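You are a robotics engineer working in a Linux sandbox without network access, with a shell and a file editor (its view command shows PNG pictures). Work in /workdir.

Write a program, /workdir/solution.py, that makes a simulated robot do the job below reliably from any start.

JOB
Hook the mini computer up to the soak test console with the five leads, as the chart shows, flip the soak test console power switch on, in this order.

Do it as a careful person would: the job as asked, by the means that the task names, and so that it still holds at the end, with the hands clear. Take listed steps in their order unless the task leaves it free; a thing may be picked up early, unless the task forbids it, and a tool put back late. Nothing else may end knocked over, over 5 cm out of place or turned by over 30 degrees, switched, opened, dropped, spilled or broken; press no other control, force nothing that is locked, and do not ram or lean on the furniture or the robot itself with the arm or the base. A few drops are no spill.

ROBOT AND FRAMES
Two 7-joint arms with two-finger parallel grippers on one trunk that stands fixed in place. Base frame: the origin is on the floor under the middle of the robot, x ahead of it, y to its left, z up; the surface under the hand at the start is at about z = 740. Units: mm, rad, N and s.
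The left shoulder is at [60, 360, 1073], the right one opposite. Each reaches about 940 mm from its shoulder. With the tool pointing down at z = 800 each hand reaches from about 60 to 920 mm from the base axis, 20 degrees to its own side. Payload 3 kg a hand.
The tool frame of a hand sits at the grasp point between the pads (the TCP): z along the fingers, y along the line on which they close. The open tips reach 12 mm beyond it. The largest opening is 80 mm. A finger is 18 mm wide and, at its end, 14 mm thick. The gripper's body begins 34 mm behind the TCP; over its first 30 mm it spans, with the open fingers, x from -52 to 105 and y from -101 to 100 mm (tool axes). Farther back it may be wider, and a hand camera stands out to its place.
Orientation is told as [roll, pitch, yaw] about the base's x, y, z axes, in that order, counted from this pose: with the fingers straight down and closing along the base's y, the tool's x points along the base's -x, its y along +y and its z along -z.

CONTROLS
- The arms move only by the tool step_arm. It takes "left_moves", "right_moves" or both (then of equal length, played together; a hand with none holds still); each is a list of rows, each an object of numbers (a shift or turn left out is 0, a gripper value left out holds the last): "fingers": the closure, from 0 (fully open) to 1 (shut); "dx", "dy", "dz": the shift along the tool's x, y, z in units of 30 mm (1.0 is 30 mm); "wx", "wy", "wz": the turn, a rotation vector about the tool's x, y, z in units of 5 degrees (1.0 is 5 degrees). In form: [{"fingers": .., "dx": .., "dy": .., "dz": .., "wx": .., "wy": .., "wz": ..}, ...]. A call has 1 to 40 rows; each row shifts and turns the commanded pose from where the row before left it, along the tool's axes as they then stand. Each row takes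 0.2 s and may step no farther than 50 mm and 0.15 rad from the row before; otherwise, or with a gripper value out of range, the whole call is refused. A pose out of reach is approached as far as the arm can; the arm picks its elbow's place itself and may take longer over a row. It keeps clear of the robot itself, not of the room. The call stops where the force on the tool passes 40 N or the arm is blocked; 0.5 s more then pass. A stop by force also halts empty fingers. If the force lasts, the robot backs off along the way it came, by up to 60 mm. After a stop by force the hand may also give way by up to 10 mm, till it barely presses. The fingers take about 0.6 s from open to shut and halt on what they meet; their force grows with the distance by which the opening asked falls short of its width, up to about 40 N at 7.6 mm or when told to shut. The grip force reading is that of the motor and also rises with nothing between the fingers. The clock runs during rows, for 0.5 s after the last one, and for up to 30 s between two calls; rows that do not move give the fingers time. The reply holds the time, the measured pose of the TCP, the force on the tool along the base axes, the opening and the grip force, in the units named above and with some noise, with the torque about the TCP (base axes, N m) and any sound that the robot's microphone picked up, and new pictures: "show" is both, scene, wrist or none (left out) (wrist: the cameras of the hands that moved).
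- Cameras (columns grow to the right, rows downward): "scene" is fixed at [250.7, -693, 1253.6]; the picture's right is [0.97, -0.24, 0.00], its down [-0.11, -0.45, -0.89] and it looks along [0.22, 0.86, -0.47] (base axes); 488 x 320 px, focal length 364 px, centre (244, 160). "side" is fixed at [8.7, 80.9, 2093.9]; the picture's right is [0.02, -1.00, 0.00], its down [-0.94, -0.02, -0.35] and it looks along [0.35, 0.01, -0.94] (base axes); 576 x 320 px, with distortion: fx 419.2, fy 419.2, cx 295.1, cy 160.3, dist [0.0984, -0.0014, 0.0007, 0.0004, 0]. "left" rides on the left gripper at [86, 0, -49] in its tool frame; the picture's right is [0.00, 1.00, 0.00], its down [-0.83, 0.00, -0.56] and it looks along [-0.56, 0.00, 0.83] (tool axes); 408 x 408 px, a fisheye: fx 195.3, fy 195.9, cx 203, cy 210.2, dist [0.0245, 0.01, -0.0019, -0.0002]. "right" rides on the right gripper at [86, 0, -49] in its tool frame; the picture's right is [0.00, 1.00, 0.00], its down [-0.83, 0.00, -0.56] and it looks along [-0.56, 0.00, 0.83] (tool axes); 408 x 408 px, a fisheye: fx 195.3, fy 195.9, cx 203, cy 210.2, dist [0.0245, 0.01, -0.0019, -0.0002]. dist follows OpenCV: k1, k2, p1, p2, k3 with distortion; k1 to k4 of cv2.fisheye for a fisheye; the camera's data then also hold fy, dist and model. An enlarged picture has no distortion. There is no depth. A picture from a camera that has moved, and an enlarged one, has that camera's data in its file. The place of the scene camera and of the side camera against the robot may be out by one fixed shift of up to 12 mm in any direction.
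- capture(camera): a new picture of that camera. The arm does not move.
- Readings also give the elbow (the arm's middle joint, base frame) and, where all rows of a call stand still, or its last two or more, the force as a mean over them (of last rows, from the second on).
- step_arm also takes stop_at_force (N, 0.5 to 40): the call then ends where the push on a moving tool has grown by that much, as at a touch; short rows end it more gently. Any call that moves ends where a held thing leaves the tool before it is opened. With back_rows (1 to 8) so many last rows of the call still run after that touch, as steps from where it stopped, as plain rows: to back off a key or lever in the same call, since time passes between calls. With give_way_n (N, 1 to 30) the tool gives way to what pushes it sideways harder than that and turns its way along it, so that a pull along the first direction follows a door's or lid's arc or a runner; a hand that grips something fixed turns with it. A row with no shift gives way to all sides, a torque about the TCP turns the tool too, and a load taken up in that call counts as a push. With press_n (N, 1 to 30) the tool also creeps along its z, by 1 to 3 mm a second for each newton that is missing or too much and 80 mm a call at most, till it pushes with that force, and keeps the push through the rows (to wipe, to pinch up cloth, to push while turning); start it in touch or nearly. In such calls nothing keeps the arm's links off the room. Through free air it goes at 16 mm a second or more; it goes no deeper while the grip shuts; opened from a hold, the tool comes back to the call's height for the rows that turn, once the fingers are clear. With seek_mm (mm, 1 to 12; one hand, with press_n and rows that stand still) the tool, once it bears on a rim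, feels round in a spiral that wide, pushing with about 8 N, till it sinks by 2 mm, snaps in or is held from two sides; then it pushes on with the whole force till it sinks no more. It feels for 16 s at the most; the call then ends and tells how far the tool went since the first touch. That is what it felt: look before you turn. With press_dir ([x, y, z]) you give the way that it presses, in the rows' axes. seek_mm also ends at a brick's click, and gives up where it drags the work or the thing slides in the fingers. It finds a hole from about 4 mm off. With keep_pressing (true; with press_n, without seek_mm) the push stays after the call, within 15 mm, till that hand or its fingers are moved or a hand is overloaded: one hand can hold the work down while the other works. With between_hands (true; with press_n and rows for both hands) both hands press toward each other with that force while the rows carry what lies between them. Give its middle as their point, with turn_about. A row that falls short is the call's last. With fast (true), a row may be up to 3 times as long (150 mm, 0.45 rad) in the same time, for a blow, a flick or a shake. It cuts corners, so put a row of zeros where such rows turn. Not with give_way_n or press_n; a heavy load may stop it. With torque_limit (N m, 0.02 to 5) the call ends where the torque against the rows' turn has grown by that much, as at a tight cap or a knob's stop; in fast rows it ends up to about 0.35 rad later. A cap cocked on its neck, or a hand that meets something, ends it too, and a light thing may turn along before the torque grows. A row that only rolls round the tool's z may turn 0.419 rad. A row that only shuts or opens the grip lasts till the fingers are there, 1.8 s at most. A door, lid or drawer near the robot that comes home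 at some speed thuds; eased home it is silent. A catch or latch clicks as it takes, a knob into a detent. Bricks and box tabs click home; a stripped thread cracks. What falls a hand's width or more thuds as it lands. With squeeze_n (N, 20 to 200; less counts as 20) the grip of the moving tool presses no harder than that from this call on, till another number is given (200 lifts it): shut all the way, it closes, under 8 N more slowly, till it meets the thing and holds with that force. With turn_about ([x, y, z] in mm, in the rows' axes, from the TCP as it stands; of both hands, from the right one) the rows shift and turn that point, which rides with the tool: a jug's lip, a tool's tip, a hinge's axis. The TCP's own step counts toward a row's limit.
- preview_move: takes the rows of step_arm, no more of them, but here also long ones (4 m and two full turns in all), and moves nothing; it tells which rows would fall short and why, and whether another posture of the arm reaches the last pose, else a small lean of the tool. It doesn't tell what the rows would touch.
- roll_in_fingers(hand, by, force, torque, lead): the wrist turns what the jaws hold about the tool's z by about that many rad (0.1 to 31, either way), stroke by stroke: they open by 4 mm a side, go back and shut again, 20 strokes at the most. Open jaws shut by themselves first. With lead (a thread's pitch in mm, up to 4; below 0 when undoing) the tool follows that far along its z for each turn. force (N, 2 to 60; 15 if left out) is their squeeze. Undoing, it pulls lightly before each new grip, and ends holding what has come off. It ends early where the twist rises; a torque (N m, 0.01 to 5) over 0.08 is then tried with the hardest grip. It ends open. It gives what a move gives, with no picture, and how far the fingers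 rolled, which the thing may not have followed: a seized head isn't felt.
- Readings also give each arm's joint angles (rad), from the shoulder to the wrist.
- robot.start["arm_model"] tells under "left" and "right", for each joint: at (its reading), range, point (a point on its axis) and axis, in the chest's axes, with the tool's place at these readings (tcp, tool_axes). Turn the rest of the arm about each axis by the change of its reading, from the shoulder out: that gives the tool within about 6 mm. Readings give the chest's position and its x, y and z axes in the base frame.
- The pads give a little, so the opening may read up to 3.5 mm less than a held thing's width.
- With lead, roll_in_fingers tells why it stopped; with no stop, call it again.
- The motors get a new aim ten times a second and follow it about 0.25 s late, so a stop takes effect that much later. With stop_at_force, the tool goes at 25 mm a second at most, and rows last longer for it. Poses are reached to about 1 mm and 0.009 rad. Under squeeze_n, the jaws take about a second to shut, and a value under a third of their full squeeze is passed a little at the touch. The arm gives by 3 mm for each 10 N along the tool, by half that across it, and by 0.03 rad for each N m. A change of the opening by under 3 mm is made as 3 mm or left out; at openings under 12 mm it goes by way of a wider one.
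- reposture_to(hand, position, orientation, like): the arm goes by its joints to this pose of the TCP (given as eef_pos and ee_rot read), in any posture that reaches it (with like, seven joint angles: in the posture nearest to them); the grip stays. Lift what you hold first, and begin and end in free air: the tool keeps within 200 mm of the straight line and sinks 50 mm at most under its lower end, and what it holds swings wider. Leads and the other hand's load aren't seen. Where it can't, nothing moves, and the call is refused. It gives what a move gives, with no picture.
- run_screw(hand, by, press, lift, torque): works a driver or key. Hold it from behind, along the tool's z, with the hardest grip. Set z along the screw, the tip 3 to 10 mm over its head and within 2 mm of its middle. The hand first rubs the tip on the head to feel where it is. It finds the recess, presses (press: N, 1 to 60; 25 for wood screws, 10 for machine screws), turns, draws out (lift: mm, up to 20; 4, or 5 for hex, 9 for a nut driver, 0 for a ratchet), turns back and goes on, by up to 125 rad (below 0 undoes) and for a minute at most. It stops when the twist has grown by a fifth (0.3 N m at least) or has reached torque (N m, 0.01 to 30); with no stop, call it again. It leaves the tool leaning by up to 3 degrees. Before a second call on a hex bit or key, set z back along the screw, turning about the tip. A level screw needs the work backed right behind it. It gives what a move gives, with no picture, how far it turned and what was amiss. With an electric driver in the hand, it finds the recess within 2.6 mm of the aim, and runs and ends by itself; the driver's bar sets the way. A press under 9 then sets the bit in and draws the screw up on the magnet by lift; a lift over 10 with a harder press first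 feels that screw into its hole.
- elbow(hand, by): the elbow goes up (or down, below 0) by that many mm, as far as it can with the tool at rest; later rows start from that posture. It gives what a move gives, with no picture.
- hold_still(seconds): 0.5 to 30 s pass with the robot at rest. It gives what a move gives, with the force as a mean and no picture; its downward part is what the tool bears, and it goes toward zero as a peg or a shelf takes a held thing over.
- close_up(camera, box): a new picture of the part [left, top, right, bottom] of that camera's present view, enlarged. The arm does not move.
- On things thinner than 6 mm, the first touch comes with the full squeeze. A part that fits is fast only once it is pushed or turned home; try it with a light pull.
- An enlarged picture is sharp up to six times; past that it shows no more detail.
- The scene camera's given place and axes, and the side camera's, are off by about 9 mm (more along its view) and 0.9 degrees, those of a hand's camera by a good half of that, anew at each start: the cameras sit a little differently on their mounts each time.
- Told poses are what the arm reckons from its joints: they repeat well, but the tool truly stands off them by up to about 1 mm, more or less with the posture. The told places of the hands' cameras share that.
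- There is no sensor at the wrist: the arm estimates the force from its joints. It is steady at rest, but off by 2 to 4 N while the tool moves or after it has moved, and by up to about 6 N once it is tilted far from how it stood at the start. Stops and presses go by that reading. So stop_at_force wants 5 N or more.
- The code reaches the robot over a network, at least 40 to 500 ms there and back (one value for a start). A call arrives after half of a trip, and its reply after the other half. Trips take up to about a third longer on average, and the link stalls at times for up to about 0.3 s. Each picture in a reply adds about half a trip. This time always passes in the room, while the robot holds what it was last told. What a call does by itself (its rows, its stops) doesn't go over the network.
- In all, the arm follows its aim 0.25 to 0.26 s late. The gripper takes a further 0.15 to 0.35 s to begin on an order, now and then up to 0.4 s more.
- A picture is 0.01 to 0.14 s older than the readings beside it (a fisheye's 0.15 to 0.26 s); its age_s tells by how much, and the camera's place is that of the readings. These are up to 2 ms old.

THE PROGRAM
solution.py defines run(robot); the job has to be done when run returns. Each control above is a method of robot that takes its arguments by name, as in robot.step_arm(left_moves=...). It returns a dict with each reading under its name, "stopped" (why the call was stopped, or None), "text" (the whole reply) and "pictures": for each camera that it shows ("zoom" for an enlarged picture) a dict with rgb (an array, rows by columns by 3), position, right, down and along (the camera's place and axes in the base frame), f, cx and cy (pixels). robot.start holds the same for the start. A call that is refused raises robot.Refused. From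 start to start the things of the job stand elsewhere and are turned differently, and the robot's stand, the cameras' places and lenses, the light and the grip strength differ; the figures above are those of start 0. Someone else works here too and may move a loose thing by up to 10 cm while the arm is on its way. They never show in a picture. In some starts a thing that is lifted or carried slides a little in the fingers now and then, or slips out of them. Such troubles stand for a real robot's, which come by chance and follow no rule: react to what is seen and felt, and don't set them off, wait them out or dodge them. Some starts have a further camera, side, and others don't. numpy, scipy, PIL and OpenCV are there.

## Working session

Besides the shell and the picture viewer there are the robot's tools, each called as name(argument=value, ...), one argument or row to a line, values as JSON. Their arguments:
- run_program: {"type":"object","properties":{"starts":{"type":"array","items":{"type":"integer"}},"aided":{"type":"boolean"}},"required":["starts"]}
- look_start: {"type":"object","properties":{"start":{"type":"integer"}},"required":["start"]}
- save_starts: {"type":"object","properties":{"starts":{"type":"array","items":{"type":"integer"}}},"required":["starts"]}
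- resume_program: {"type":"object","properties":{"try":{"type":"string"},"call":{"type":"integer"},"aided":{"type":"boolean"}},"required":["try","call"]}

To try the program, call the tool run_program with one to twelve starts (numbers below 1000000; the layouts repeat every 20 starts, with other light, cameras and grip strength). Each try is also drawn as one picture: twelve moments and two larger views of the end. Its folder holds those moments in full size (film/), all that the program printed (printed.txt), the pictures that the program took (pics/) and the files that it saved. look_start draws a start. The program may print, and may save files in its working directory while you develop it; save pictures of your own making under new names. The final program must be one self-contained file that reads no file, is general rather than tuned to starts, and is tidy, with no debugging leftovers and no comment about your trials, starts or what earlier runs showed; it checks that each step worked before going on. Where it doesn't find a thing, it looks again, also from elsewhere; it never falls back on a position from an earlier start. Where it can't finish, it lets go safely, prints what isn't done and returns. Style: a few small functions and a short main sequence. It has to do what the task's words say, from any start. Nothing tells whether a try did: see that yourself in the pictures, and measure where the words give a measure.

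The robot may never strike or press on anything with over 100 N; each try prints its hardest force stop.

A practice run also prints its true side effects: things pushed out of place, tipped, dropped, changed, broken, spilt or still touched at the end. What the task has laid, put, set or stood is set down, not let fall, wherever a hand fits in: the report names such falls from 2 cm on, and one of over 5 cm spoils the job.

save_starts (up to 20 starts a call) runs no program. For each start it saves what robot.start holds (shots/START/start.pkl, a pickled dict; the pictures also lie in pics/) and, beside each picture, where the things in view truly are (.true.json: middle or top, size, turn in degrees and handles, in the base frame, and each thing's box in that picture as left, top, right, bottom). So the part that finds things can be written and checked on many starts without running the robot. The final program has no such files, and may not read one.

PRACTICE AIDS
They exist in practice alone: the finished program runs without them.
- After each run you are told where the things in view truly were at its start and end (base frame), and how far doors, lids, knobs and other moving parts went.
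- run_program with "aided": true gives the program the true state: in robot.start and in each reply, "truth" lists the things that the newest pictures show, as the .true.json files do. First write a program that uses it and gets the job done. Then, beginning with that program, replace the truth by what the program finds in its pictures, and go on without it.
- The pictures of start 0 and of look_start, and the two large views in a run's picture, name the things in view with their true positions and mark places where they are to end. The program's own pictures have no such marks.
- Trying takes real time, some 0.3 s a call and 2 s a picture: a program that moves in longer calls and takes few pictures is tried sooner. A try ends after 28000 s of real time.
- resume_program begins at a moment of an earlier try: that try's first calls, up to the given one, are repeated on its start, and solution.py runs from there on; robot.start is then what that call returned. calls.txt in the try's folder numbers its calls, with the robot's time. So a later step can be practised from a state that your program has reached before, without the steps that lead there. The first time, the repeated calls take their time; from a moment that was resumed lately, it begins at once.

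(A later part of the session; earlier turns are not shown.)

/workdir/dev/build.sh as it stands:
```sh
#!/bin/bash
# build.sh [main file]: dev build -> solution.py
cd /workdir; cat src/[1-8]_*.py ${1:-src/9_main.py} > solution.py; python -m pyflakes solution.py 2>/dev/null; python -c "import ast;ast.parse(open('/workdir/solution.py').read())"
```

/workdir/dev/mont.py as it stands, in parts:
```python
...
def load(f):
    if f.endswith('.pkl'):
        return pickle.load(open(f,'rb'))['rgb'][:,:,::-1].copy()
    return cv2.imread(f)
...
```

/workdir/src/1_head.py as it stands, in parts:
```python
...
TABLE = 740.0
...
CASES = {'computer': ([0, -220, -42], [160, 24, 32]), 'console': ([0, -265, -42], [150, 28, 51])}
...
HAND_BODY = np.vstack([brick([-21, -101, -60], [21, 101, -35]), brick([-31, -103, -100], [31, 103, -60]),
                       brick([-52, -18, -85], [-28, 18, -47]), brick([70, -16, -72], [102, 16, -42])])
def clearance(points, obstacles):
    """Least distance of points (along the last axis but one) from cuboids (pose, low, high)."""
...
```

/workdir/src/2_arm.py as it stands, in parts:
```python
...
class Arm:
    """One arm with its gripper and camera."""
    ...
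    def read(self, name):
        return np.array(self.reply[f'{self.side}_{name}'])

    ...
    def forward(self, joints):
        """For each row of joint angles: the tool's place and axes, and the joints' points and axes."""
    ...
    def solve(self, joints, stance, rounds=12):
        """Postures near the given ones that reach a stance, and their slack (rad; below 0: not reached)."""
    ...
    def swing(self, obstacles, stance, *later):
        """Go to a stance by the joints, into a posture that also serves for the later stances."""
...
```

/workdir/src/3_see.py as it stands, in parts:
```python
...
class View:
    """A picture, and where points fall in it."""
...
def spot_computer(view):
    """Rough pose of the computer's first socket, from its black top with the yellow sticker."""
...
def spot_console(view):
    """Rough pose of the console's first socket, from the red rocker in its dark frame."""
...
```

View /workdir/v/a.png

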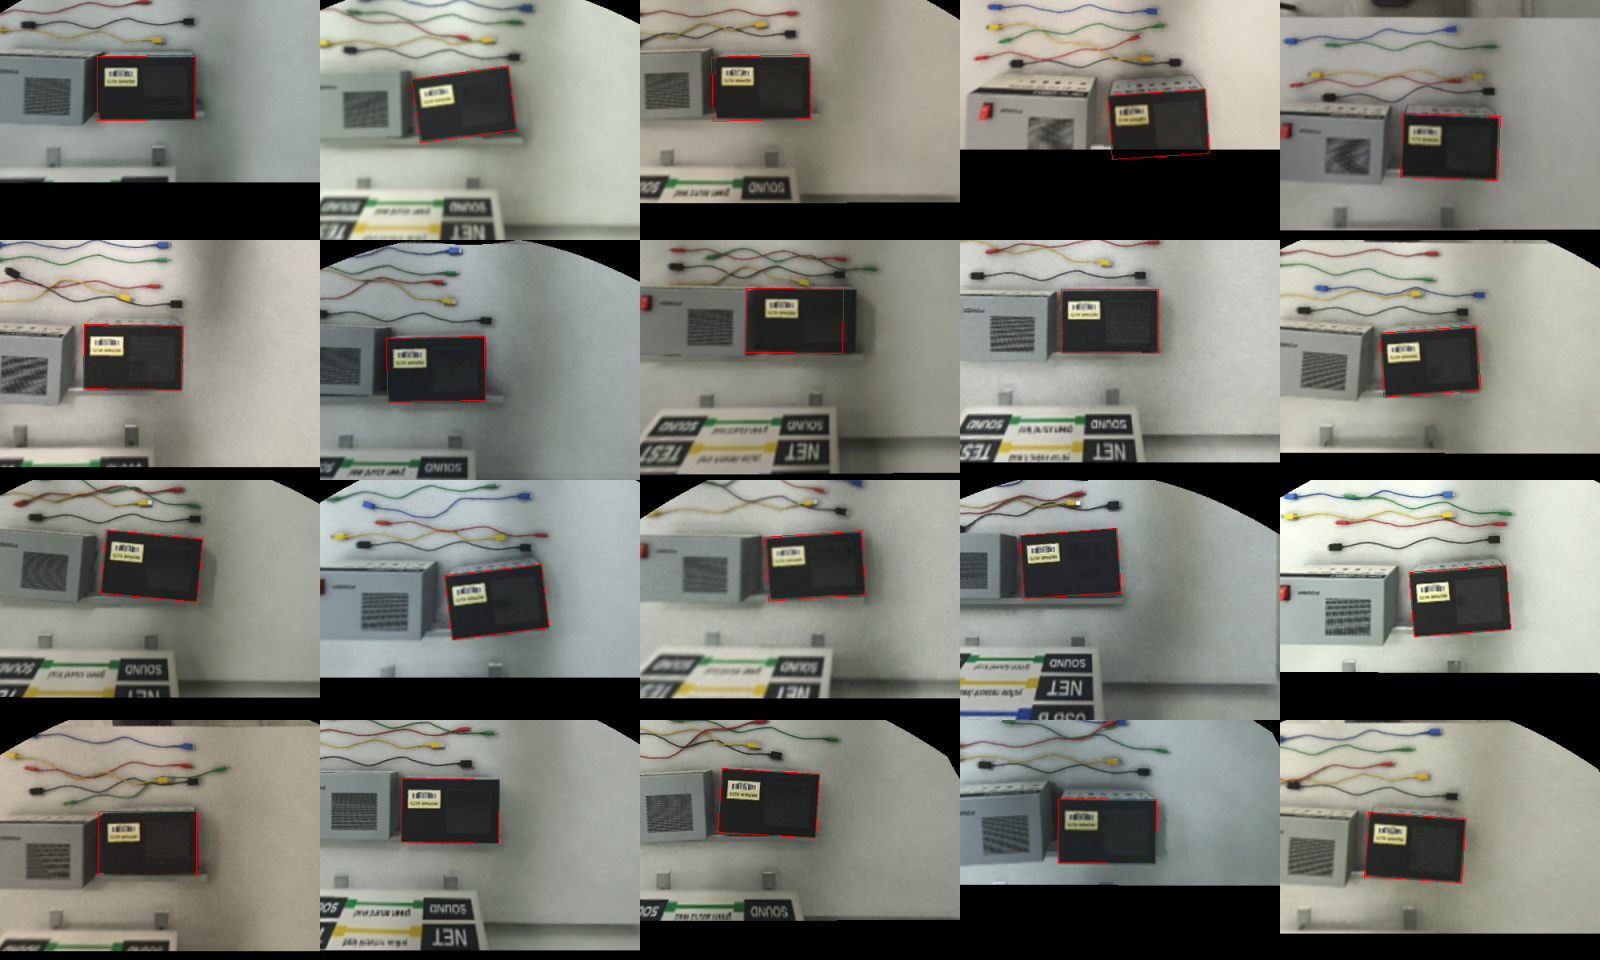

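run_program(
  starts=[7,8,9,10,11,12,13],
  aided=true,
)

```text
start 7: the program crashed; ended at 5 s after 3 calls; force stops 0; side effects: none; picture: runs/010_start7/film.png
truly, at the start (base frame, mm): red power lead middle [381.0, 174.0, 743.0]; red power plug middle [395.0, 409.0, 746.0], turned -7.0 degrees; red power plug middle [368.0, -62.0, 746.0], turned 178.0 degrees; black video lead middle [430.0, 169.0, 743.0]; black video plug middle [440.0, 405.0, 745.0], turned -3.0 degrees; black video plug middle [416.0, -66.0, 745.0], turned 177.0 degrees; blue usb lead middle [270.0, 135.0, 742.0]; blue usb plug middle [282.0, 372.0, 745.0], turned -3.0 degrees; blue usb plug middle [258.0, -103.0, 745.0], turned 177.0 degrees; yellow network lead middle [450.0, 74.0, 743.0]; yellow network plug middle [463.0, 305.0, 746.0], turned -15.0 degrees; yellow network plug middle [483.0, -158.0, 747.0], turned -172.0 degrees; green sound lead middle [393.0, 266.0, 743.0]; green sound plug middle [424.0, 500.0, 745.0], turned -3.0 degrees; green sound plug middle [387.0, 33.0, 746.0], turned -167.0 degrees; soak test console power switch middle [504.0, -59.0, 839.0], turned to -0.0 degrees (shut 0.0, open 26.0)
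truly, at the end (base frame, mm): red power lead middle [381.0, 174.0, 743.0]; red power plug middle [395.0, 409.0, 746.0], turned -7.0 degrees; red power plug middle [368.0, -62.0, 746.0], turned 178.0 degrees; black video lead middle [430.0, 169.0, 743.0]; black video plug middle [440.0, 405.0, 745.0], turned -3.0 degrees; black video plug middle [416.0, -66.0, 745.0], turned 177.0 degrees; blue usb lead middle [270.0, 135.0, 742.0]; blue usb plug middle [282.0, 372.0, 745.0], turned -3.0 degrees; blue usb plug middle [258.0, -103.0, 745.0], turned 177.0 degrees; yellow network lead middle [450.0, 74.0, 743.0]; yellow network plug middle [463.0, 305.0, 746.0], turned -15.0 degrees; yellow network plug middle [483.0, -158.0, 747.0], turned -172.0 degrees; green sound lead middle [393.0, 266.0, 743.0]; green sound plug middle [424.0, 500.0, 745.0], turned -3.0 degrees; green sound plug middle [387.0, 33.0, 746.0], turned -167.0 degrees; soak test console power switch middle [504.0, -59.0, 839.0], turned to -0.0 degrees (shut 0.0, open 26.0)
truly, parts that move: soak test console power switch turns from 0 (shut) to 26 (open) degrees: -0 at the start, -0 to -0 on the way, -0 at the end
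Traceback (most recent call last):
  File "solution.py", line 142, in call
    self.reply = control(**arguments)
                 ~~~~~~~^^^^^^^^^^^^^
Refused: it found no way there; nothing moved

The above exception was the direct cause of the following exception:

Traceback (most recent call last):
  File "solution.py", line 393, in run
    arm.swing(obstacles, np.r_[place(pose, [-130, -100, 60]), -arm.sign * np.pi / 2, 0])
    ~~~~~~~~~^^^^^^^^^^^^^^^^^^^^^^^^^^^^^^^^^^^^^^^^^^^^^^^^^^^^^^^^^^^^^^^^^^^^^^^^^^^
  File "solution.py", line 219, in swing
    return self.reposture(stance, starts[best])
           ~~~~~~~~~~~~~~^^^^^^^^^^^^^^^^^^^^^^
  File "solution.py", line 187, in reposture
    stopped = self.call(self.robot.reposture_to, hand=self.side, position=stance[:3].tolist(),
  File "solution.py", line 144, in call
    raise Trouble(f'the {self.side} arm refused a move: {refusal}') from refusal
<run_path>.Trouble: the left arm refused a move: it found no way there; nothing moved

start 8: the program crashed; ended at 4 s after 3 calls; force stops 0; side effects: none; picture: runs/010_start8/film.png
truly, at the start (base frame, mm): red power lead middle [354.0, 169.0, 743.0]; red power plug middle [351.0, 406.0, 746.0], turned 3.0 degrees; red power plug middle [374.0, -67.0, 746.0], turned -171.0 degrees; black video lead middle [446.0, 128.0, 742.0]; black video plug middle [447.0, 366.0, 745.0], turned 0.0 degrees; black video plug middle [446.0, -111.0, 745.0], turned 180.0 degrees; blue usb lead middle [269.0, 163.0, 742.0]; blue usb plug middle [263.0, 400.0, 745.0], turned 1.0 degrees; blue usb plug middle [274.0, -74.0, 745.0], turned -179.0 degrees; yellow network lead middle [372.0, 31.0, 742.0]; yellow network plug middle [409.0, 264.0, 746.0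], turned -9.0 degrees; yellow network plug middle [333.0, -203.0, 746.0], turned 168.0 degrees; green sound lead middle [319.0, 137.0, 742.0]; green sound plug middle [321.0, 376.0, 745.0], turned -1.0 degrees; green sound plug middle [317.0, -102.0, 745.0], turned 179.0 degrees; soak test console power switch middle [521.0, -113.0, 839.0], turned to -0.0 degrees (shut 0.0, open 26.0)
truly, at the end (base frame, mm): red power lead middle [354.0, 169.0, 743.0]; red power plug middle [351.0, 406.0, 746.0], turned 3.0 degrees; red power plug middle [374.0, -67.0, 746.0], turned -171.0 degrees; black video lead middle [446.0, 128.0, 742.0]; black video plug middle [447.0, 366.0, 745.0], turned 0.0 degrees; black video plug middle [446.0, -111.0, 745.0], turned 180.0 degrees; blue usb lead middle [269.0, 163.0, 742.0]; blue usb plug middle [263.0, 400.0, 745.0], turned 1.0 degrees; blue usb plug middle [274.0, -74.0, 745.0], turned -179.0 degrees; yellow network lead middle [372.0, 31.0, 742.0]; yellow network plug middle [409.0, 264.0, 746.0], turned -9.0 degrees; yellow network plug middle [333.0, -203.0, 746.0], turned 168.0 degrees; green sound lead middle [319.0, 137.0, 742.0]; green sound plug middle [321.0, 376.0, 745.0], turned -1.0 degrees; green sound plug middle [317.0, -102.0, 745.0], turned 179.0 degrees; soak test console power switch middle [521.0, -113.0, 839.0], turned to -0.0 degrees (shut 0.0, open 26.0)
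truly, parts that move: soak test console power switch turns from 0 (shut) to 26 (open) degrees: -0 at the start, -0 to -0 on the way, -0 at the end
Traceback (most recent call last):
  File "solution.py", line 142, in call
    self.reply = control(**arguments)
                 ~~~~~~~^^^^^^^^^^^^^
Refused: it found no way there; nothing moved

The above exception was the direct cause of the following exception:

Traceback (most recent call last):
  File "solution.py", line 393, in run
    arm.swing(obstacles, np.r_[place(pose, [-130, -100, 60]), -arm.sign * np.pi / 2, 0])
    ~~~~~~~~~^^^^^^^^^^^^^^^^^^^^^^^^^^^^^^^^^^^^^^^^^^^^^^^^^^^^^^^^^^^^^^^^^^^^^^^^^^^
  File "solution.py", line 219, in swing
    return self.reposture(stance, starts[best])
           ~~~~~~~~~~~~~~^^^^^^^^^^^^^^^^^^^^^^
  File "solution.py", line 187, in reposture
    stopped = self.call(self.robot.reposture_to, hand=self.side, position=stance[:3].tolist(),
  File "solution.py", line 144, in call
    raise Trouble(f'the {self.side} arm refused a move: {refusal}') from refusal
<run_path>.Trouble: the left arm refused a move: it found no way there; nothing moved

start 9: the program ran to its end; ended at 72 s after 50 calls; force stops 0; side effects: none; picture: runs/010_start9/film.png
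truly, at the start (base frame, mm): red power lead middle [363.0, 46.0, 742.0]; red power plug middle [362.0, 283.0, 746.0], turned 0.0 degrees; red power plug middle [364.0, -192.0, 746.0], turned -180.0 degrees; black video lead middle [538.0, 137.0, 742.0]; black video plug middle [538.0, 375.0, 745.0], turned 0.0 degrees; black video plug middle [538.0, -101.0, 745.0], turned -180.0 degrees; blue usb lead middle [478.0, 188.0, 742.0]; blue usb plug middle [486.0, 426.0, 745.0], turned -2.0 degrees; blue usb plug middle [470.0, -49.0, 745.0], turned 178.0 degrees; yellow network lead middle [492.0, -2.0, 742.0]; yellow network plug middle [484.0, 236.0, 746.0], turned 2.0 degrees; yellow network plug middle [500.0, -241.0, 746.0], turned -178.0 degrees; green sound lead middle [419.0, 37.0, 742.0]; green sound plug middle [440.0, 275.0, 745.0], turned -5.0 degrees; green sound plug middle [398.0, -201.0, 745.0], turned 175.0 degrees; soak test console power switch middle [602.0, -126.0, 839.0], turned to -0.0 degrees (shut 0.0, open 26.0)
truly, at the end (base frame, mm): red power lead middle [363.0, 46.0, 742.0]; red power plug middle [362.0, 283.0, 746.0], turned 0.0 degrees; red power plug middle [364.0, -192.0, 746.0], turned -180.0 degrees; black video lead middle [538.0, 137.0, 742.0]; black video plug middle [538.0, 375.0, 745.0], turned 0.0 degrees; black video plug middle [538.0, -101.0, 745.0], turned -180.0 degrees; blue usb lead middle [478.0, 188.0, 742.0]; blue usb plug middle [486.0, 426.0, 745.0], turned -2.0 degrees; blue usb plug middle [470.0, -49.0, 745.0], turned 178.0 degrees; yellow network lead middle [492.0, -2.0, 742.0]; yellow network plug middle [484.0, 236.0, 746.0], turned 2.0 degrees; yellow network plug middle [500.0, -241.0, 746.0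], turned -178.0 degrees; green sound lead middle [419.0, 37.0, 742.0]; green sound plug middle [440.0, 275.0, 745.0], turned -5.0 degrees; green sound plug middle [398.0, -201.0, 745.0], turned 175.0 degrees; soak test console power switch middle [602.0, -126.0, 839.0], turned to -0.0 degrees (shut 0.0, open 26.0)
truly, parts that move: soak test console power switch turns from 0 (shut) to 26 (open) degrees: -0 at the start, -0 to -0 on the way, -0 at the end

start 10: the program crashed; ended at 4 s after 3 calls; force stops 0; side effects: none; picture: runs/010_start10/film.png
truly, at the start (base frame, mm): red power lead middle [358.0, 123.0, 745.0]; red power plug middle [349.0, 358.0, 746.0], turned 1.0 degrees; red power plug middle [393.0, -110.0, 747.0], turned -163.0 degrees; black video lead middle [437.0, 174.0, 742.0]; black video plug middle [438.0, 413.0, 745.0], turned 0.0 degrees; black video plug middle [436.0, -64.0, 745.0], turned 180.0 degrees; blue usb lead middle [288.0, 33.0, 742.0]; blue usb plug middle [272.0, 270.0, 745.0], turned 4.0 degrees; blue usb plug middle [303.0, -204.0, 745.0], turned -176.0 degrees; yellow network lead middle [377.0, 25.0, 743.0]; yellow network plug middle [390.0, 259.0, 746.0], turned 1.0 degrees; yellow network plug middle [366.0, -212.0, 746.0], turned 179.0 degrees; green sound lead middle [350.0, 181.0, 743.0]; green sound plug middle [398.0, 411.0, 745.0], turned -8.0 degrees; green sound plug middle [315.0, -49.0, 745.0], turned -179.0 degrees; soak test console power switch middle [505.0, -116.0, 839.0], turned to -0.0 degrees (shut 0.0, open 26.0)
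truly, at the end (base frame, mm): red power lead middle [358.0, 123.0, 745.0]; red power plug middle [349.0, 358.0, 746.0], turned 1.0 degrees; red power plug middle [393.0, -110.0, 747.0], turned -163.0 degrees; black video lead middle [437.0, 174.0, 742.0]; black video plug middle [438.0, 413.0, 745.0], turned 0.0 degrees; black video plug middle [436.0, -64.0, 745.0], turned 180.0 degrees; blue usb lead middle [288.0, 33.0, 742.0]; blue usb plug middle [272.0, 270.0, 745.0], turned 4.0 degrees; blue usb plug middle [303.0, -204.0, 745.0], turned -176.0 degrees; yellow network lead middle [377.0, 25.0, 743.0]; yellow network plug middle [390.0, 259.0, 746.0], turned 1.0 degrees; yellow network plug middle [366.0, -212.0, 746.0], turned 179.0 degrees; green sound lead middle [350.0, 181.0, 743.0]; green sound plug middle [398.0, 411.0, 745.0], turned -8.0 degrees; green sound plug middle [315.0, -49.0, 745.0], turned -179.0 degrees; soak test console power switch middle [505.0, -116.0, 839.0], turned to -0.0 degrees (shut 0.0, open 26.0)
truly, parts that move: soak test console power switch turns from 0 (shut) to 26 (open) degrees: -0 at the start, -0 to -0 on the way, -0 at the end
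Traceback (most recent call last):
  File "solution.py", line 142, in call
    self.reply = control(**arguments)
                 ~~~~~~~^^^^^^^^^^^^^
Refused: it found no way there; nothing moved

The above exception was the direct cause of the following exception:

Traceback (most recent call last):
  File "solution.py", line 393, in run
    arm.swing(obstacles, np.r_[place(pose, [-130, -100, 60]), -arm.sign * np.pi / 2, 0])
    ~~~~~~~~~^^^^^^^^^^^^^^^^^^^^^^^^^^^^^^^^^^^^^^^^^^^^^^^^^^^^^^^^^^^^^^^^^^^^^^^^^^^
  File "solution.py", line 219, in swing
    return self.reposture(stance, starts[best])
           ~~~~~~~~~~~~~~^^^^^^^^^^^^^^^^^^^^^^
  File "solution.py", line 187, in reposture
    stopped = self.call(self.robot.reposture_to, hand=self.side, position=stance[:3].tolist(),
  File "solution.py", line 144, in call
    raise Trouble(f'the {self.side} arm refused a move: {refusal}') from refusal
<run_path>.Trouble: the left arm refused a move: it found no way there; nothing moved

start 11: the program ran to its end; ended at 73 s after 50 calls; force stops 0; side effects: none; picture: runs/010_start11/film.png
truly, at the start (base frame, mm): red power lead middle [482.0, 238.0, 744.0]; red power plug middle [502.0, 475.0, 746.0], turned -3.0 degrees; red power plug middle [463.0, 2.0, 746.0], turned 177.0 degrees; black video lead middle [533.0, 187.0, 742.0]; black video plug middle [539.0, 425.0, 745.0], turned -1.0 degrees; black video plug middle [528.0, -51.0, 745.0], turned 179.0 degrees; blue usb lead middle [415.0, 191.0, 742.0]; blue usb plug middle [385.0, 423.0, 745.0], turned -1.0 degrees; blue usb plug middle [411.0, -38.0, 745.0], turned 163.0 degrees; yellow network lead middle [503.0, 118.0, 743.0]; yellow network plug middle [507.0,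 353.0, 748.0], turned 2.0 degrees; yellow network plug middle [503.0, -119.0, 746.0], turned -180.0 degrees; green sound lead middle [371.0, 90.0, 742.0]; green sound plug middle [355.0, 328.0, 745.0], turned 4.0 degrees; green sound plug middle [392.0, -146.0, 745.0], turned -171.0 degrees; soak test console power switch middle [606.0, -68.0, 839.0], turned to -0.0 degrees (shut 0.0, open 26.0)
truly, at the end (base frame, mm): red power lead middle [482.0, 238.0, 744.0]; red power plug middle [502.0, 475.0, 746.0], turned -3.0 degrees; red power plug middle [463.0, 2.0, 746.0], turned 177.0 degrees; black video lead middle [533.0, 187.0, 742.0]; black video plug middle [539.0, 425.0, 745.0], turned -1.0 degrees; black video plug middle [528.0, -51.0, 745.0], turned 179.0 degrees; blue usb lead middle [415.0, 191.0, 742.0]; blue usb plug middle [385.0, 423.0, 745.0], turned -1.0 degrees; blue usb plug middle [411.0, -38.0, 745.0], turned 163.0 degrees; yellow network lead middle [503.0, 118.0, 743.0]; yellow network plug middle [507.0, 353.0, 748.0], turned 2.0 degrees; yellow network plug middle [503.0, -119.0, 746.0], turned -180.0 degrees; green sound lead middle [371.0, 90.0, 742.0]; green sound plug middle [355.0, 328.0, 745.0], turned 4.0 degrees; green sound plug middle [392.0, -146.0, 745.0], turned -171.0 degrees; soak test console power switch middle [606.0, -68.0, 839.0], turned to -0.0 degrees (shut 0.0, open 26.0)
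truly, parts that move: soak test console power switch turns from 0 (shut) to 26 (open) degrees: -0 at the start, -0 to -0 on the way, -0 at the end

start 12: the program crashed; ended at 5 s after 3 calls; force stops 0; side effects: none; picture: runs/010_start12/film.png
truly, at the start (base frame, mm): red power lead middle [304.0, 106.0, 742.0]; red power plug middle [357.0, 335.0, 746.0], turned -14.0 degrees; red power plug middle [261.0, -127.0, 746.0], turned 169.0 degrees; black video lead middle [380.0, 166.0, 744.0]; black video plug middle [420.0, 399.0, 745.0], turned -10.0 degrees; black video plug middle [323.0, -64.0, 748.0], turned 162.0 degrees; blue usb lead middle [291.0, 217.0, 744.0]; blue usb plug middle [333.0, 446.0, 745.0], turned -14.0 degrees; blue usb plug middle [306.0, -10.0, 746.0], turned -157.0 degrees; yellow network lead middle [414.0, 69.0, 743.0]; yellow network plug middle [395.0, 306.0, 747.0], turned 7.0 degrees; yellow network plug middle [431.0, -169.0, 746.0], turned -176.0 degrees; green sound lead middle [312.0, 93.0, 744.0]; green sound plug middle [288.0, 326.0, 746.0], turned -6.0 degrees; green sound plug middle [350.0, -139.0, 745.0], turned -175.0 degrees; soak test console power switch middle [527.0, -70.0, 839.0], turned to -0.0 degrees (shut 0.0, open 26.0)
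truly, at the end (base frame, mm): red power lead middle [304.0, 106.0, 742.0]; red power plug middle [357.0, 335.0, 746.0], turned -14.0 degrees; red power plug middle [261.0, -127.0, 746.0], turned 169.0 degrees; black video lead middle [380.0, 166.0, 744.0]; black video plug middle [420.0, 399.0, 745.0], turned -10.0 degrees; black video plug middle [323.0, -64.0, 748.0], turned 162.0 degrees; blue usb lead middle [291.0, 217.0, 744.0]; blue usb plug middle [333.0, 446.0, 745.0], turned -14.0 degrees; blue usb plug middle [306.0, -10.0, 746.0], turned -157.0 degrees; yellow network lead middle [414.0, 69.0, 743.0]; yellow network plug middle [395.0, 306.0, 747.0], turned 7.0 degrees; yellow network plug middle [431.0, -169.0, 746.0], turned -176.0 degrees; green sound lead middle [312.0, 93.0, 744.0]; green sound plug middle [288.0, 326.0, 746.0], turned -6.0 degrees; green sound plug middle [350.0, -139.0, 745.0], turned -175.0 degrees; soak test console power switch middle [527.0, -70.0, 839.0], turned to -0.0 degrees (shut 0.0, open 26.0)
truly, parts that move: soak test console power switch turns from 0 (shut) to 26 (open) degrees: -0 at the start, -0 to -0 on the way, -0 at the end
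Traceback (most recent call last):
  File "solution.py", line 142, in call
    self.reply = control(**arguments)
                 ~~~~~~~^^^^^^^^^^^^^
Refused: it found no way there; nothing moved

The above exception was the direct cause of the following exception:

Traceback (most recent call last):
  File "solution.py", line 393, in run
    arm.swing(obstacles, np.r_[place(pose, [-130, -100, 60]), -arm.sign * np.pi / 2, 0])
    ~~~~~~~~~^^^^^^^^^^^^^^^^^^^^^^^^^^^^^^^^^^^^^^^^^^^^^^^^^^^^^^^^^^^^^^^^^^^^^^^^^^^
  File "solution.py", line 219, in swing
    return self.reposture(stance, starts[best])
           ~~~~~~~~~~~~~~^^^^^^^^^^^^^^^^^^^^^^
  File "solution.py", line 187, in reposture
    stopped = self.call(self.robot.reposture_to, hand=self.side, position=stance[:3].tolist(),
  File "solution.py", line 144, in call
    raise Trouble(f'the {self.side} arm refused a move: {refusal}') from refusal
<run_path>.Trouble: the left arm refused a move: it found no way there; nothing moved

start 13: the program crashed; ended at 23 s after 12 calls; force stops 0; side effects: none; picture: runs/010_start13/film.png
truly, at the start (base frame, mm): red power lead middle [395.0, -48.0, 743.0]; red power plug middle [361.0, 185.0, 746.0], turned 9.0 degrees; red power plug middle [444.0, -279.0, 746.0], turned -166.0 degrees; black video lead middle [412.0, 53.0, 742.0]; black video plug middle [396.0, 289.0, 745.0], turned 4.0 degrees; black video plug middle [468.0, -174.0, 745.0], turned -154.0 degrees; blue usb lead middle [296.0, 43.0, 742.0]; blue usb plug middle [257.0, 269.0, 745.0], turned 5.0 degrees; blue usb plug middle [323.0, -184.0, 745.0], turned 170.0 degrees; yellow network lead middle [390.0, -70.0, 743.0]; yellow network plug middle [389.0, 168.0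, 747.0], turned 0.0 degrees; yellow network plug middle [397.0, -310.0, 746.0], turned 180.0 degrees; green sound lead middle [292.0, -51.0, 743.0]; green sound plug middle [311.0, 186.0, 745.0], turned -6.0 degrees; green sound plug middle [272.0, -287.0, 745.0], turned 175.0 degrees; soak test console power switch middle [520.0, -231.0, 839.0], turned to -0.0 degrees (shut 0.0, open 26.0)
truly, at the end (base frame, mm): red power lead middle [395.0, -48.0, 743.0]; red power plug middle [361.0, 185.0, 746.0], turned 9.0 degrees; red power plug middle [444.0, -279.0, 746.0], turned -166.0 degrees; black video lead middle [412.0, 53.0, 742.0]; black video plug middle [396.0, 289.0, 745.0], turned 4.0 degrees; black video plug middle [468.0, -174.0, 745.0], turned -154.0 degrees; blue usb lead middle [296.0, 43.0, 742.0]; blue usb plug middle [257.0, 269.0, 745.0], turned 5.0 degrees; blue usb plug middle [323.0, -184.0, 745.0], turned 170.0 degrees; yellow network lead middle [390.0, -70.0, 743.0]; yellow network plug middle [389.0, 168.0, 747.0], turned 0.0 degrees; yellow network plug middle [397.0, -310.0, 746.0], turned 180.0 degrees; green sound lead middle [292.0, -51.0, 743.0]; green sound plug middle [311.0, 186.0, 745.0], turned -6.0 degrees; green sound plug middle [272.0, -287.0, 745.0], turned 175.0 degrees; soak test console power switch middle [520.0, -231.0, 839.0], turned to -0.0 degrees (shut 0.0, open 26.0)
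truly, parts that move: soak test console power switch turns from 0 (shut) to 26 (open) degrees: -0 at the start, -0 to -0 on the way, -0 at the end
Traceback (most recent call last):
  File "solution.py", line 142, in call
    self.reply = control(**arguments)
                 ~~~~~~~^^^^^^^^^^^^^
Refused: it found no way there; nothing moved

The above exception was the direct cause of the following exception:

Traceback (most recent call last):
  File "solution.py", line 397, in run
    arm.swing(obstacles, np.r_[place(pose, [-back, left, up]), head, tilt])
    ~~~~~~~~~^^^^^^^^^^^^^^^^^^^^^^^^^^^^^^^^^^^^^^^^^^^^^^^^^^^^^^^^^^^^^^
  File "solution.py", line 219, in swing
    return self.reposture(stance, starts[best])
           ~~~~~~~~~~~~~~^^^^^^^^^^^^^^^^^^^^^^
  File "solution.py", line 187, in reposture
    stopped = self.call(self.robot.reposture_to, hand=self.side, position=stance[:3].tolist(),
  File "solution.py", line 144, in call
    raise Trouble(f'the {self.side} arm refused a move: {refusal}') from refusal
<run_path>.Trouble: the left arm refused a move: it found no way there; nothing moved
```

```bash
cd /workdir; for s in 7 8 10 12; do tail -1 runs/010_start$s/log.txt; done; cut -c1-190 runs/010_start13/log.txt; grep -v hold runs/010_start9/log.txt | grep repo | cut -c1-190
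```

```text
  swing [342.63 286.74 842.    -1.57   0.  ] slack 0.11 dist 2.71
  swing [342.4  272.96 842.    -1.57   0.  ] slack 0.12 dist 2.71
  swing [355.71 295.86 842.    -1.57   0.  ] slack 0.14 dist 2.71
  swing [355.49 323.32 842.    -1.57   0.  ] slack 0.13 dist 2.8
computer [473.27 268.39 782.     0.07] 0.80762315
console [480. -23. 782.   0.] 0.48073587
  swing [ 430.   560.  1050.     0.4    0. ] slack 0.53 dist 1.03
    l call 2.8 [ 430.7  559.  1050. ] [0.  0.  0.4] F [ 1.1 -1.3 -0.9] w 79.9 q [-0.14 -0.38 -0.33  2.5  -0.15  1.    0.03]  
  swing [ 430.  -560.  1050.    -0.4    0. ] slack 0.53 dist 0.67
    r call 4.3 [ 429.5 -560.3 1050. ] [-0.   0.  -0.4] F [1.6 1.5 1.9] w 79.9 q [-0.24 -0.37 -0.25  2.51 -0.11  1.   -0.01]  
  swing [350.29 159.87 842.    -1.57   0.  ] slack 0.29 dist 2.86
    l call 8.7 [350.6 159.2 842.4] [ 0.    0.   -1.57] F [ 2.8  1.  -1.1] w 79.9 q [ 1.98 -0.92 -1.65  2.75 -1.36  0.95 -0.07]  
    l call 9.8 [350.8 159.3 842.5] [ 0.    0.   -1.57] F [ 2.8  0.9 -1.1] w 79.9 q [ 1.98 -0.92 -1.65  2.75 -1.36  0.95 -0.07]  
  pic 1 pads
  swing [404.83 168.56 922.     0.     0.1 ] slack 0.36 dist 1.47
    l call 12.6 [405.4 168.2 921.9] [-0.  -0.1  0. ] F [-0.2  0.5 -0.9] w 79.9 q [ 1.81 -0.9  -1.38  2.68 -1.2   1.03  1.35]  
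    l call 13.6 [405.6 168.  922. ] [ 0.  -0.1  0. ] F [-0.1  0.7 -1. ] w 79.9 q [ 1.81 -0.9  -1.39  2.68 -1.2   1.03  1.34]  
  pic 2 panel
  swing [389.86 167.55 872.     0.     0.5 ] slack 0.39 dist 5.01
    l call 21.3 [389.8 167.  872.1] [ 0.  -0.5 -0. ] F [ 1.6  1.  -0.7] w 79.9 q [ 1.98  0.37 -1.42  2.54 -2.62 -0.14 -3.  ]  
    l call 22.3 [389.8 167.1 872. ] [ 0.  -0.5 -0. ] F [ 1.6  0.9 -0.8] w 79.9 q [ 1.98  0.37 -1.42  2.54 -2.62 -0.14 -3.  ]  
  pic 3 panel
  swing [396.81 213.12 882.    -0.5    0.3 ] slack 0.19 dist 4.3
```

View /workdir/runs/010_start9/film.png

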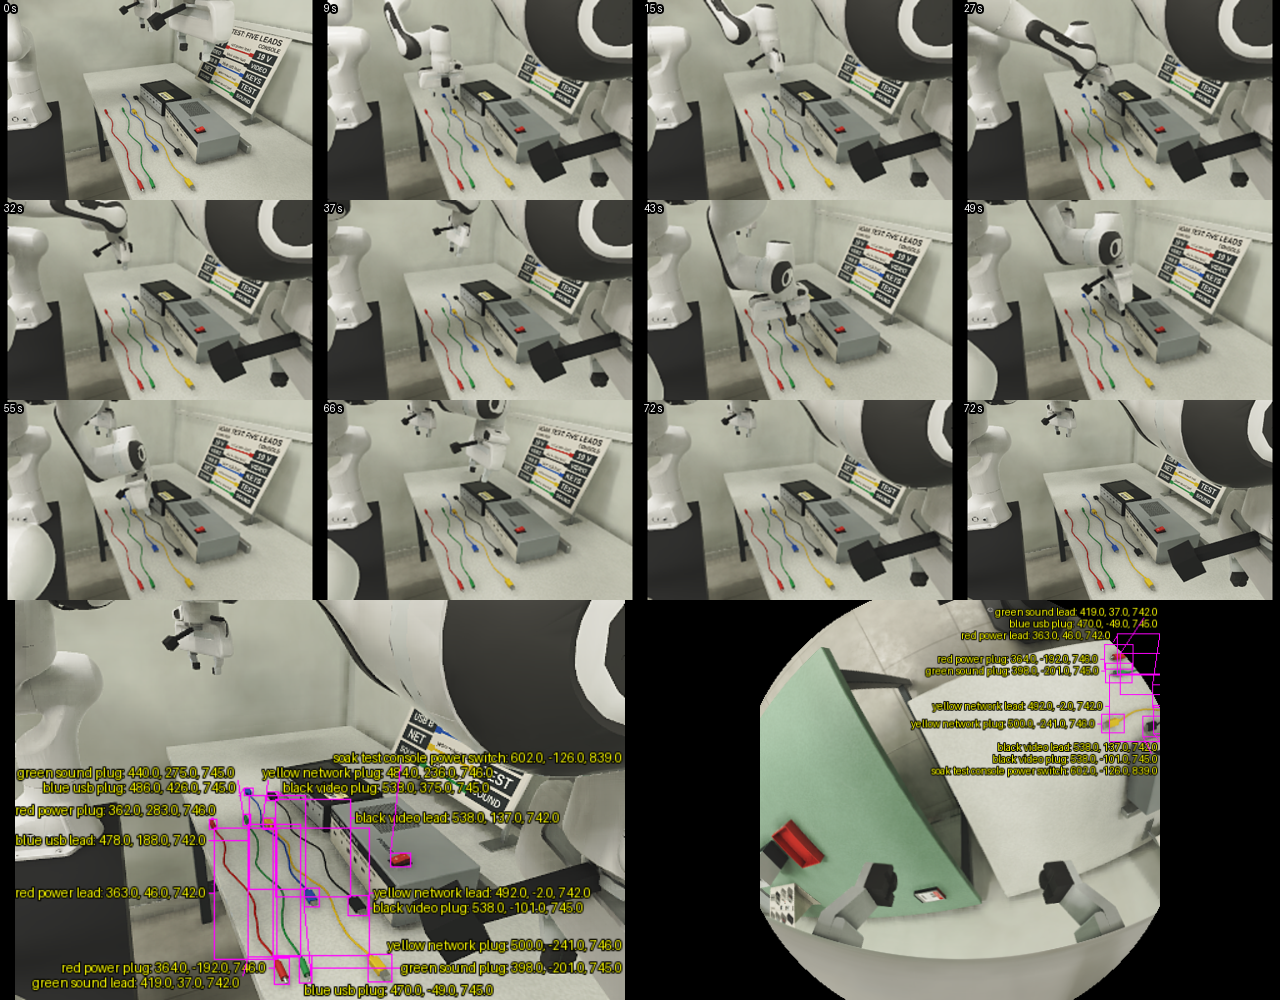

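```bash
cd /workdir; cat > dev/m_probe.py <<'E'
def run(robot):
    arm, other = Arm(robot, 'left'), Arm(robot, 'right')
    pose = spot_computer(View(arm.lens, arm.eye))[0]
    p2 = spot_console(View(other.lens, arm.eye))[0]
    obstacles = [(pose, *map(np.array, CASES['computer'])), (p2, *map(np.array, CASES['console'])), (np.zeros(4), np.full(3, -2000), np.array([2000, 2000, TABLE + 20]))]
    obstacles.append((p2, np.array([200, -600, 0]), np.array([500, 700, 330])))
    other.swing(obstacles, np.array([430, -560, 1050, -0.4, 0]))
    rng = np.random.default_rng(1)
    out = []
    def go(q, pos, rpy):
        try:
            arm.reply = robot.reposture_to(hand='left', position=[float(v) for v in pos], orientation=[float(v) for v in rpy], like=q.tolist())
            return 'stopped' if arm.reply['stopped'] else 'ok'
        except robot.Refused as e:
            return str(e)
    for i in range(130):
        st = np.array([rng.uniform(250, 420), rng.uniform(150, 500), rng.uniform(790, 860), rng.choice([0, 1.57, 1.57]) + rng.uniform(-.4, .4), 0.17])
        now = arm.read('joint angles')
        seeds = rng.uniform(*arm.model['range'].T, (40, 7))
        seeds[:20] = now + 0.3 * (seeds[:20] - now)
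        Q, slack = arm.solve(seeds, st, 40)
        for k in rng.permutation(40):
            if slack[k] < 0.02: continue
            tcp, tool = arm.forward(np.linspace(now, Q[k], 20))[:2]
            hand = tcp[:, None] + np.vstack([HAND_BODY, [[0, 54, 12], [0, -54, 12]]]) @ tool.transpose(0, 2, 1)
            if clearance(hand, obstacles).min() > 12: break
        else:
            continue
        r = go(Q[k], st[:3], [0, -st[4], st[3]])
        rec = dict(st=st, now=now, q=Q[k], slack=slack[k], r=r, got=arm.read('joint angles'), steps=[])
        if r not in ('ok', 'stopped'):
            n = int(abs(Q[k] - now).max() / 0.4) + 2
            for q in np.linspace(now, Q[k], n + 1)[1:]:
                tcp, tool = arm.forward(q[None])[:2]
                r = go(q, tcp[0], Rotation.from_matrix(tool[0] * [-1, 1, -1]).as_euler('xyz'))
                rec['steps'].append((q, r, arm.read('joint angles')))
                if r != 'ok': break
        out.append(rec)
        if r == 'stopped': break
    pickle.dump(out, open('probe.pkl', 'wb'))
E
dev/build.sh dev/m_probe.py
```

```text
(no output)
```

run_program(
  starts=[4],
  aided=true,
)

```text
start 4: the program ran to its end; ended at 242 s after 107 calls; force stops 0; side effects: none; picture: runs/011_start4/film.png
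truly, at the start (base frame, mm): red power lead middle [570.0, 122.0, 742.0]; red power plug middle [566.0, 357.0, 746.0], turned 2.0 degrees; red power plug middle [579.0, -114.0, 746.0], turned -173.0 degrees; black video lead middle [606.0, 219.0, 742.0]; black video plug middle [596.0, 453.0, 745.0], turned -1.0 degrees; black video plug middle [615.0, -16.0, 745.0], turned -179.0 degrees; blue usb lead middle [432.0, 105.0, 742.0]; blue usb plug middle [413.0, 342.0, 745.0], turned 4.0 degrees; blue usb plug middle [450.0, -131.0, 745.0], turned -176.0 degrees; yellow network lead middle [548.0, 184.0, 742.0]; yellow network plug middle [551.0, 423.0, 746.0], turned 0.0 degrees; yellow network plug middle [549.0, -55.0, 746.0], turned 180.0 degrees; green sound lead middle [462.0, 223.0, 742.0]; green sound plug middle [464.0, 462.0, 745.0], turned 0.0 degrees; green sound plug middle [461.0, -15.0, 745.0], turned 180.0 degrees; soak test console power switch middle [662.0, -68.0, 839.0], turned to -0.0 degrees (shut 0.0, open 26.0)
truly, at the end (base frame, mm): red power lead middle [570.0, 122.0, 742.0]; red power plug middle [566.0, 357.0, 746.0], turned 2.0 degrees; red power plug middle [579.0, -114.0, 746.0], turned -173.0 degrees; black video lead middle [606.0, 219.0, 742.0]; black video plug middle [596.0, 453.0, 745.0], turned -1.0 degrees; black video plug middle [615.0, -16.0, 745.0], turned -179.0 degrees; blue usb lead middle [432.0, 105.0, 742.0]; blue usb plug middle [413.0, 342.0, 745.0], turned 4.0 degrees; blue usb plug middle [450.0, -131.0, 745.0], turned -176.0 degrees; yellow network lead middle [548.0, 184.0, 742.0]; yellow network plug middle [551.0, 423.0, 746.0], turned 0.0 degrees; yellow network plug middle [549.0, -55.0, 746.0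], turned 180.0 degrees; green sound lead middle [462.0, 223.0, 742.0]; green sound plug middle [464.0, 462.0, 745.0], turned 0.0 degrees; green sound plug middle [461.0, -15.0, 745.0], turned 180.0 degrees; soak test console power switch middle [662.0, -68.0, 839.0], turned to -0.0 degrees (shut 0.0, open 26.0)
truly, parts that move: soak test console power switch turns from 0 (shut) to 26 (open) degrees: -0 at the start, -0 to -0 on the way, -0 at the end
```

```bash
cd /workdir; cat > dev/t_probe.py <<'E'
import sys; sys.path.insert(0,'/workdir'); sys.path.insert(0,'/workdir/dev')
from solution import *
import types
np.set_printoptions(precision=2,suppress=True,linewidth=200)
R=types.SimpleNamespace(start=pickle.load(open('shots/4/start.pkl','rb')))
A=Arm(R,'left')
out=pickle.load(open('runs/011_start4/probe.pkl','rb'))
print(len(out), sum(r['r']=='ok' for r in out))
ok=[r for r in out if r['r']=='ok']
print('dev',np.sort([abs(r['got']-r['q']).max() for r in ok])[-12:])
for r in sorted(ok,key=lambda r:r['slack'])[:8]: print('ok ',r['st'],r['q'],round(r['slack'],2),r['got'])
for r in out:
    if r['r']!='ok':
        print('REF',r['st'],r['q'],round(r['slack'],2),r['r'][:25],'d',round(abs(r['q']-r['now']).max(),1),[s[1][:2] for s in r['steps']].count('ok'),len(r['steps']),r['steps'][-1][0] if r['steps'][-1][1]!='ok' else '')
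E
python dev/t_probe.py
```

```text
52 43
dev [0.06 0.06 0.06 0.08 0.08 0.09 0.11 0.11 0.13 0.17 0.19 0.28]
ok  [404.32 423.45 821.5    1.82   0.17] [ 0.74  0.6  -0.98  2.34 -2.5  -0.55 -2.05] 0.03 [ 0.72  0.59 -0.96  2.33 -2.52 -0.55 -2.03]
ok  [328.1  215.67 792.02   1.87   0.17] [ 1.27  0.6  -0.84  2.41 -2.48 -0.53 -1.39] 0.04 [ 1.26  0.6  -0.83  2.4  -2.5  -0.53 -1.37]
ok  [403.04 337.36 841.75   1.28   0.17] [ 1.11  0.54 -1.12  2.41 -2.49 -0.53 -2.38] 0.05 [ 1.09  0.53 -1.09  2.4  -2.52 -0.53 -2.34]
ok  [337.01 482.66 800.09   1.42   0.17] [ 0.63  0.18 -1.13  2.99 -0.76 -0.04  1.7 ] 0.05 [ 0.64  0.18 -1.13  3.   -0.7  -0.04  1.66]
ok  [339.98 300.   839.6    1.79   0.17] [ 1.22 -0.31 -1.16  2.96 -0.93  0.57 -3.54] 0.08 [ 1.19 -0.29 -1.12  2.96 -0.91  0.56 -3.56]
ok  [331.85 312.33 813.45  -0.06   0.17] [ 0.41  0.16 -0.34  2.69 -2.78 -0.14 -3.49] 0.09 [ 0.45  0.15 -0.42  2.71 -2.64 -0.14 -3.66]
ok  [395.71 332.64 828.32  -0.26   0.17] [ 0.27  0.03  0.01  2.95  0.82 -0.   -0.8 ] 0.09 [ 0.55  0.03 -0.27  2.95  0.8   0.   -0.78]
ok  [277.32 355.38 855.3    1.9    0.17] [-0.46  0.1   0.77  2.74  2.68 -0.48 -0.5 ] 0.1 [-0.52  0.1   0.84  2.74  2.66 -0.48 -0.48]
REF [254.85 453.18 813.08   0.02   0.17] [-2.05  0.12  1.13  2.96 -2.31 -0.03  1.4 ] 0.07 it found no way there; no d 3.3 5 6 [-1.66 -0.18  1.41  2.86 -1.    0.22  1.4 ]
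REF [276.26 209.81 843.73  -0.27   0.17] [-2.77 -0.04 -2.7   2.75  2.68 -0.24 -2.15] 0.1 it found no way there; no d 5.1 9 10 [-1.66  0.12 -2.25  2.67  1.23 -0.3  -2.27]
REF [288.02 434.15 833.34   1.52   0.17] [ 1.12  0.38 -1.49  2.79 -2.41 -0.34 -2.68] 0.24 it found no way there; no d 3.2 9 9 
REF [369.66 310.89 852.67   0.13   0.17] [ 0.83 -0.21 -0.94  3.   -1.07  0.2   1.07] 0.04 it found no way there; no d 3.3 6 7 [ 0.97 -0.04 -1.    2.9  -1.54  0.04  0.08]
REF [260.19 188.71 825.19   1.86   0.17] [ 1.88 -0.43 -1.42  2.97 -1.02  0.65 -2.97] 0.07 it found no way there; no d 1.6 4 5 [ 1.64 -0.33 -1.25  2.93 -1.29  0.52 -3.08]
REF [268.63 288.28 827.91   0.3    0.17] [-1.21 -0.18  1.43  2.88 -2.56 -0.17 -3.17] 0.16 it found no way there; no d 2.5 7 8 [-1.21 -0.18  1.43  2.88 -2.56 -0.17 -3.17]
REF [318.63 198.36 812.18   1.6    0.17] [-1.1   0.65  1.43  2.83 -1.3   0.84 -3.16] 0.21 it found no way there; no d 1.1 0 1 [-1.73 -0.11  1.54  2.85 -2.11 -0.02 -2.82]
REF [251.63 268.53 799.64   0.24   0.17] [-1.11 -0.25  2.16  2.99  2.18  0.05 -0.88] 0.05 it found no way there; no d 2.6 7 8 [-1.11 -0.25  2.16  2.99  2.18  0.05 -0.88]Traceback (most recent call last):
  File "/workdir/dev/t_probe.py", line 14, in <module>
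    print('REF',r['st'],r['q'],round(r['slack'],2),r['r'][:25],'d',round(abs(r['q']-r['now']).max(),1),[s[1][:2] for s in r['steps']].count('ok'),len(r['steps']),r['steps'][-1][0] if r['steps'][-1][1]!='ok' else '')
                                                                                                                                                                                       ~~~~~~~~~~^^^^
IndexError: list index out of range
```

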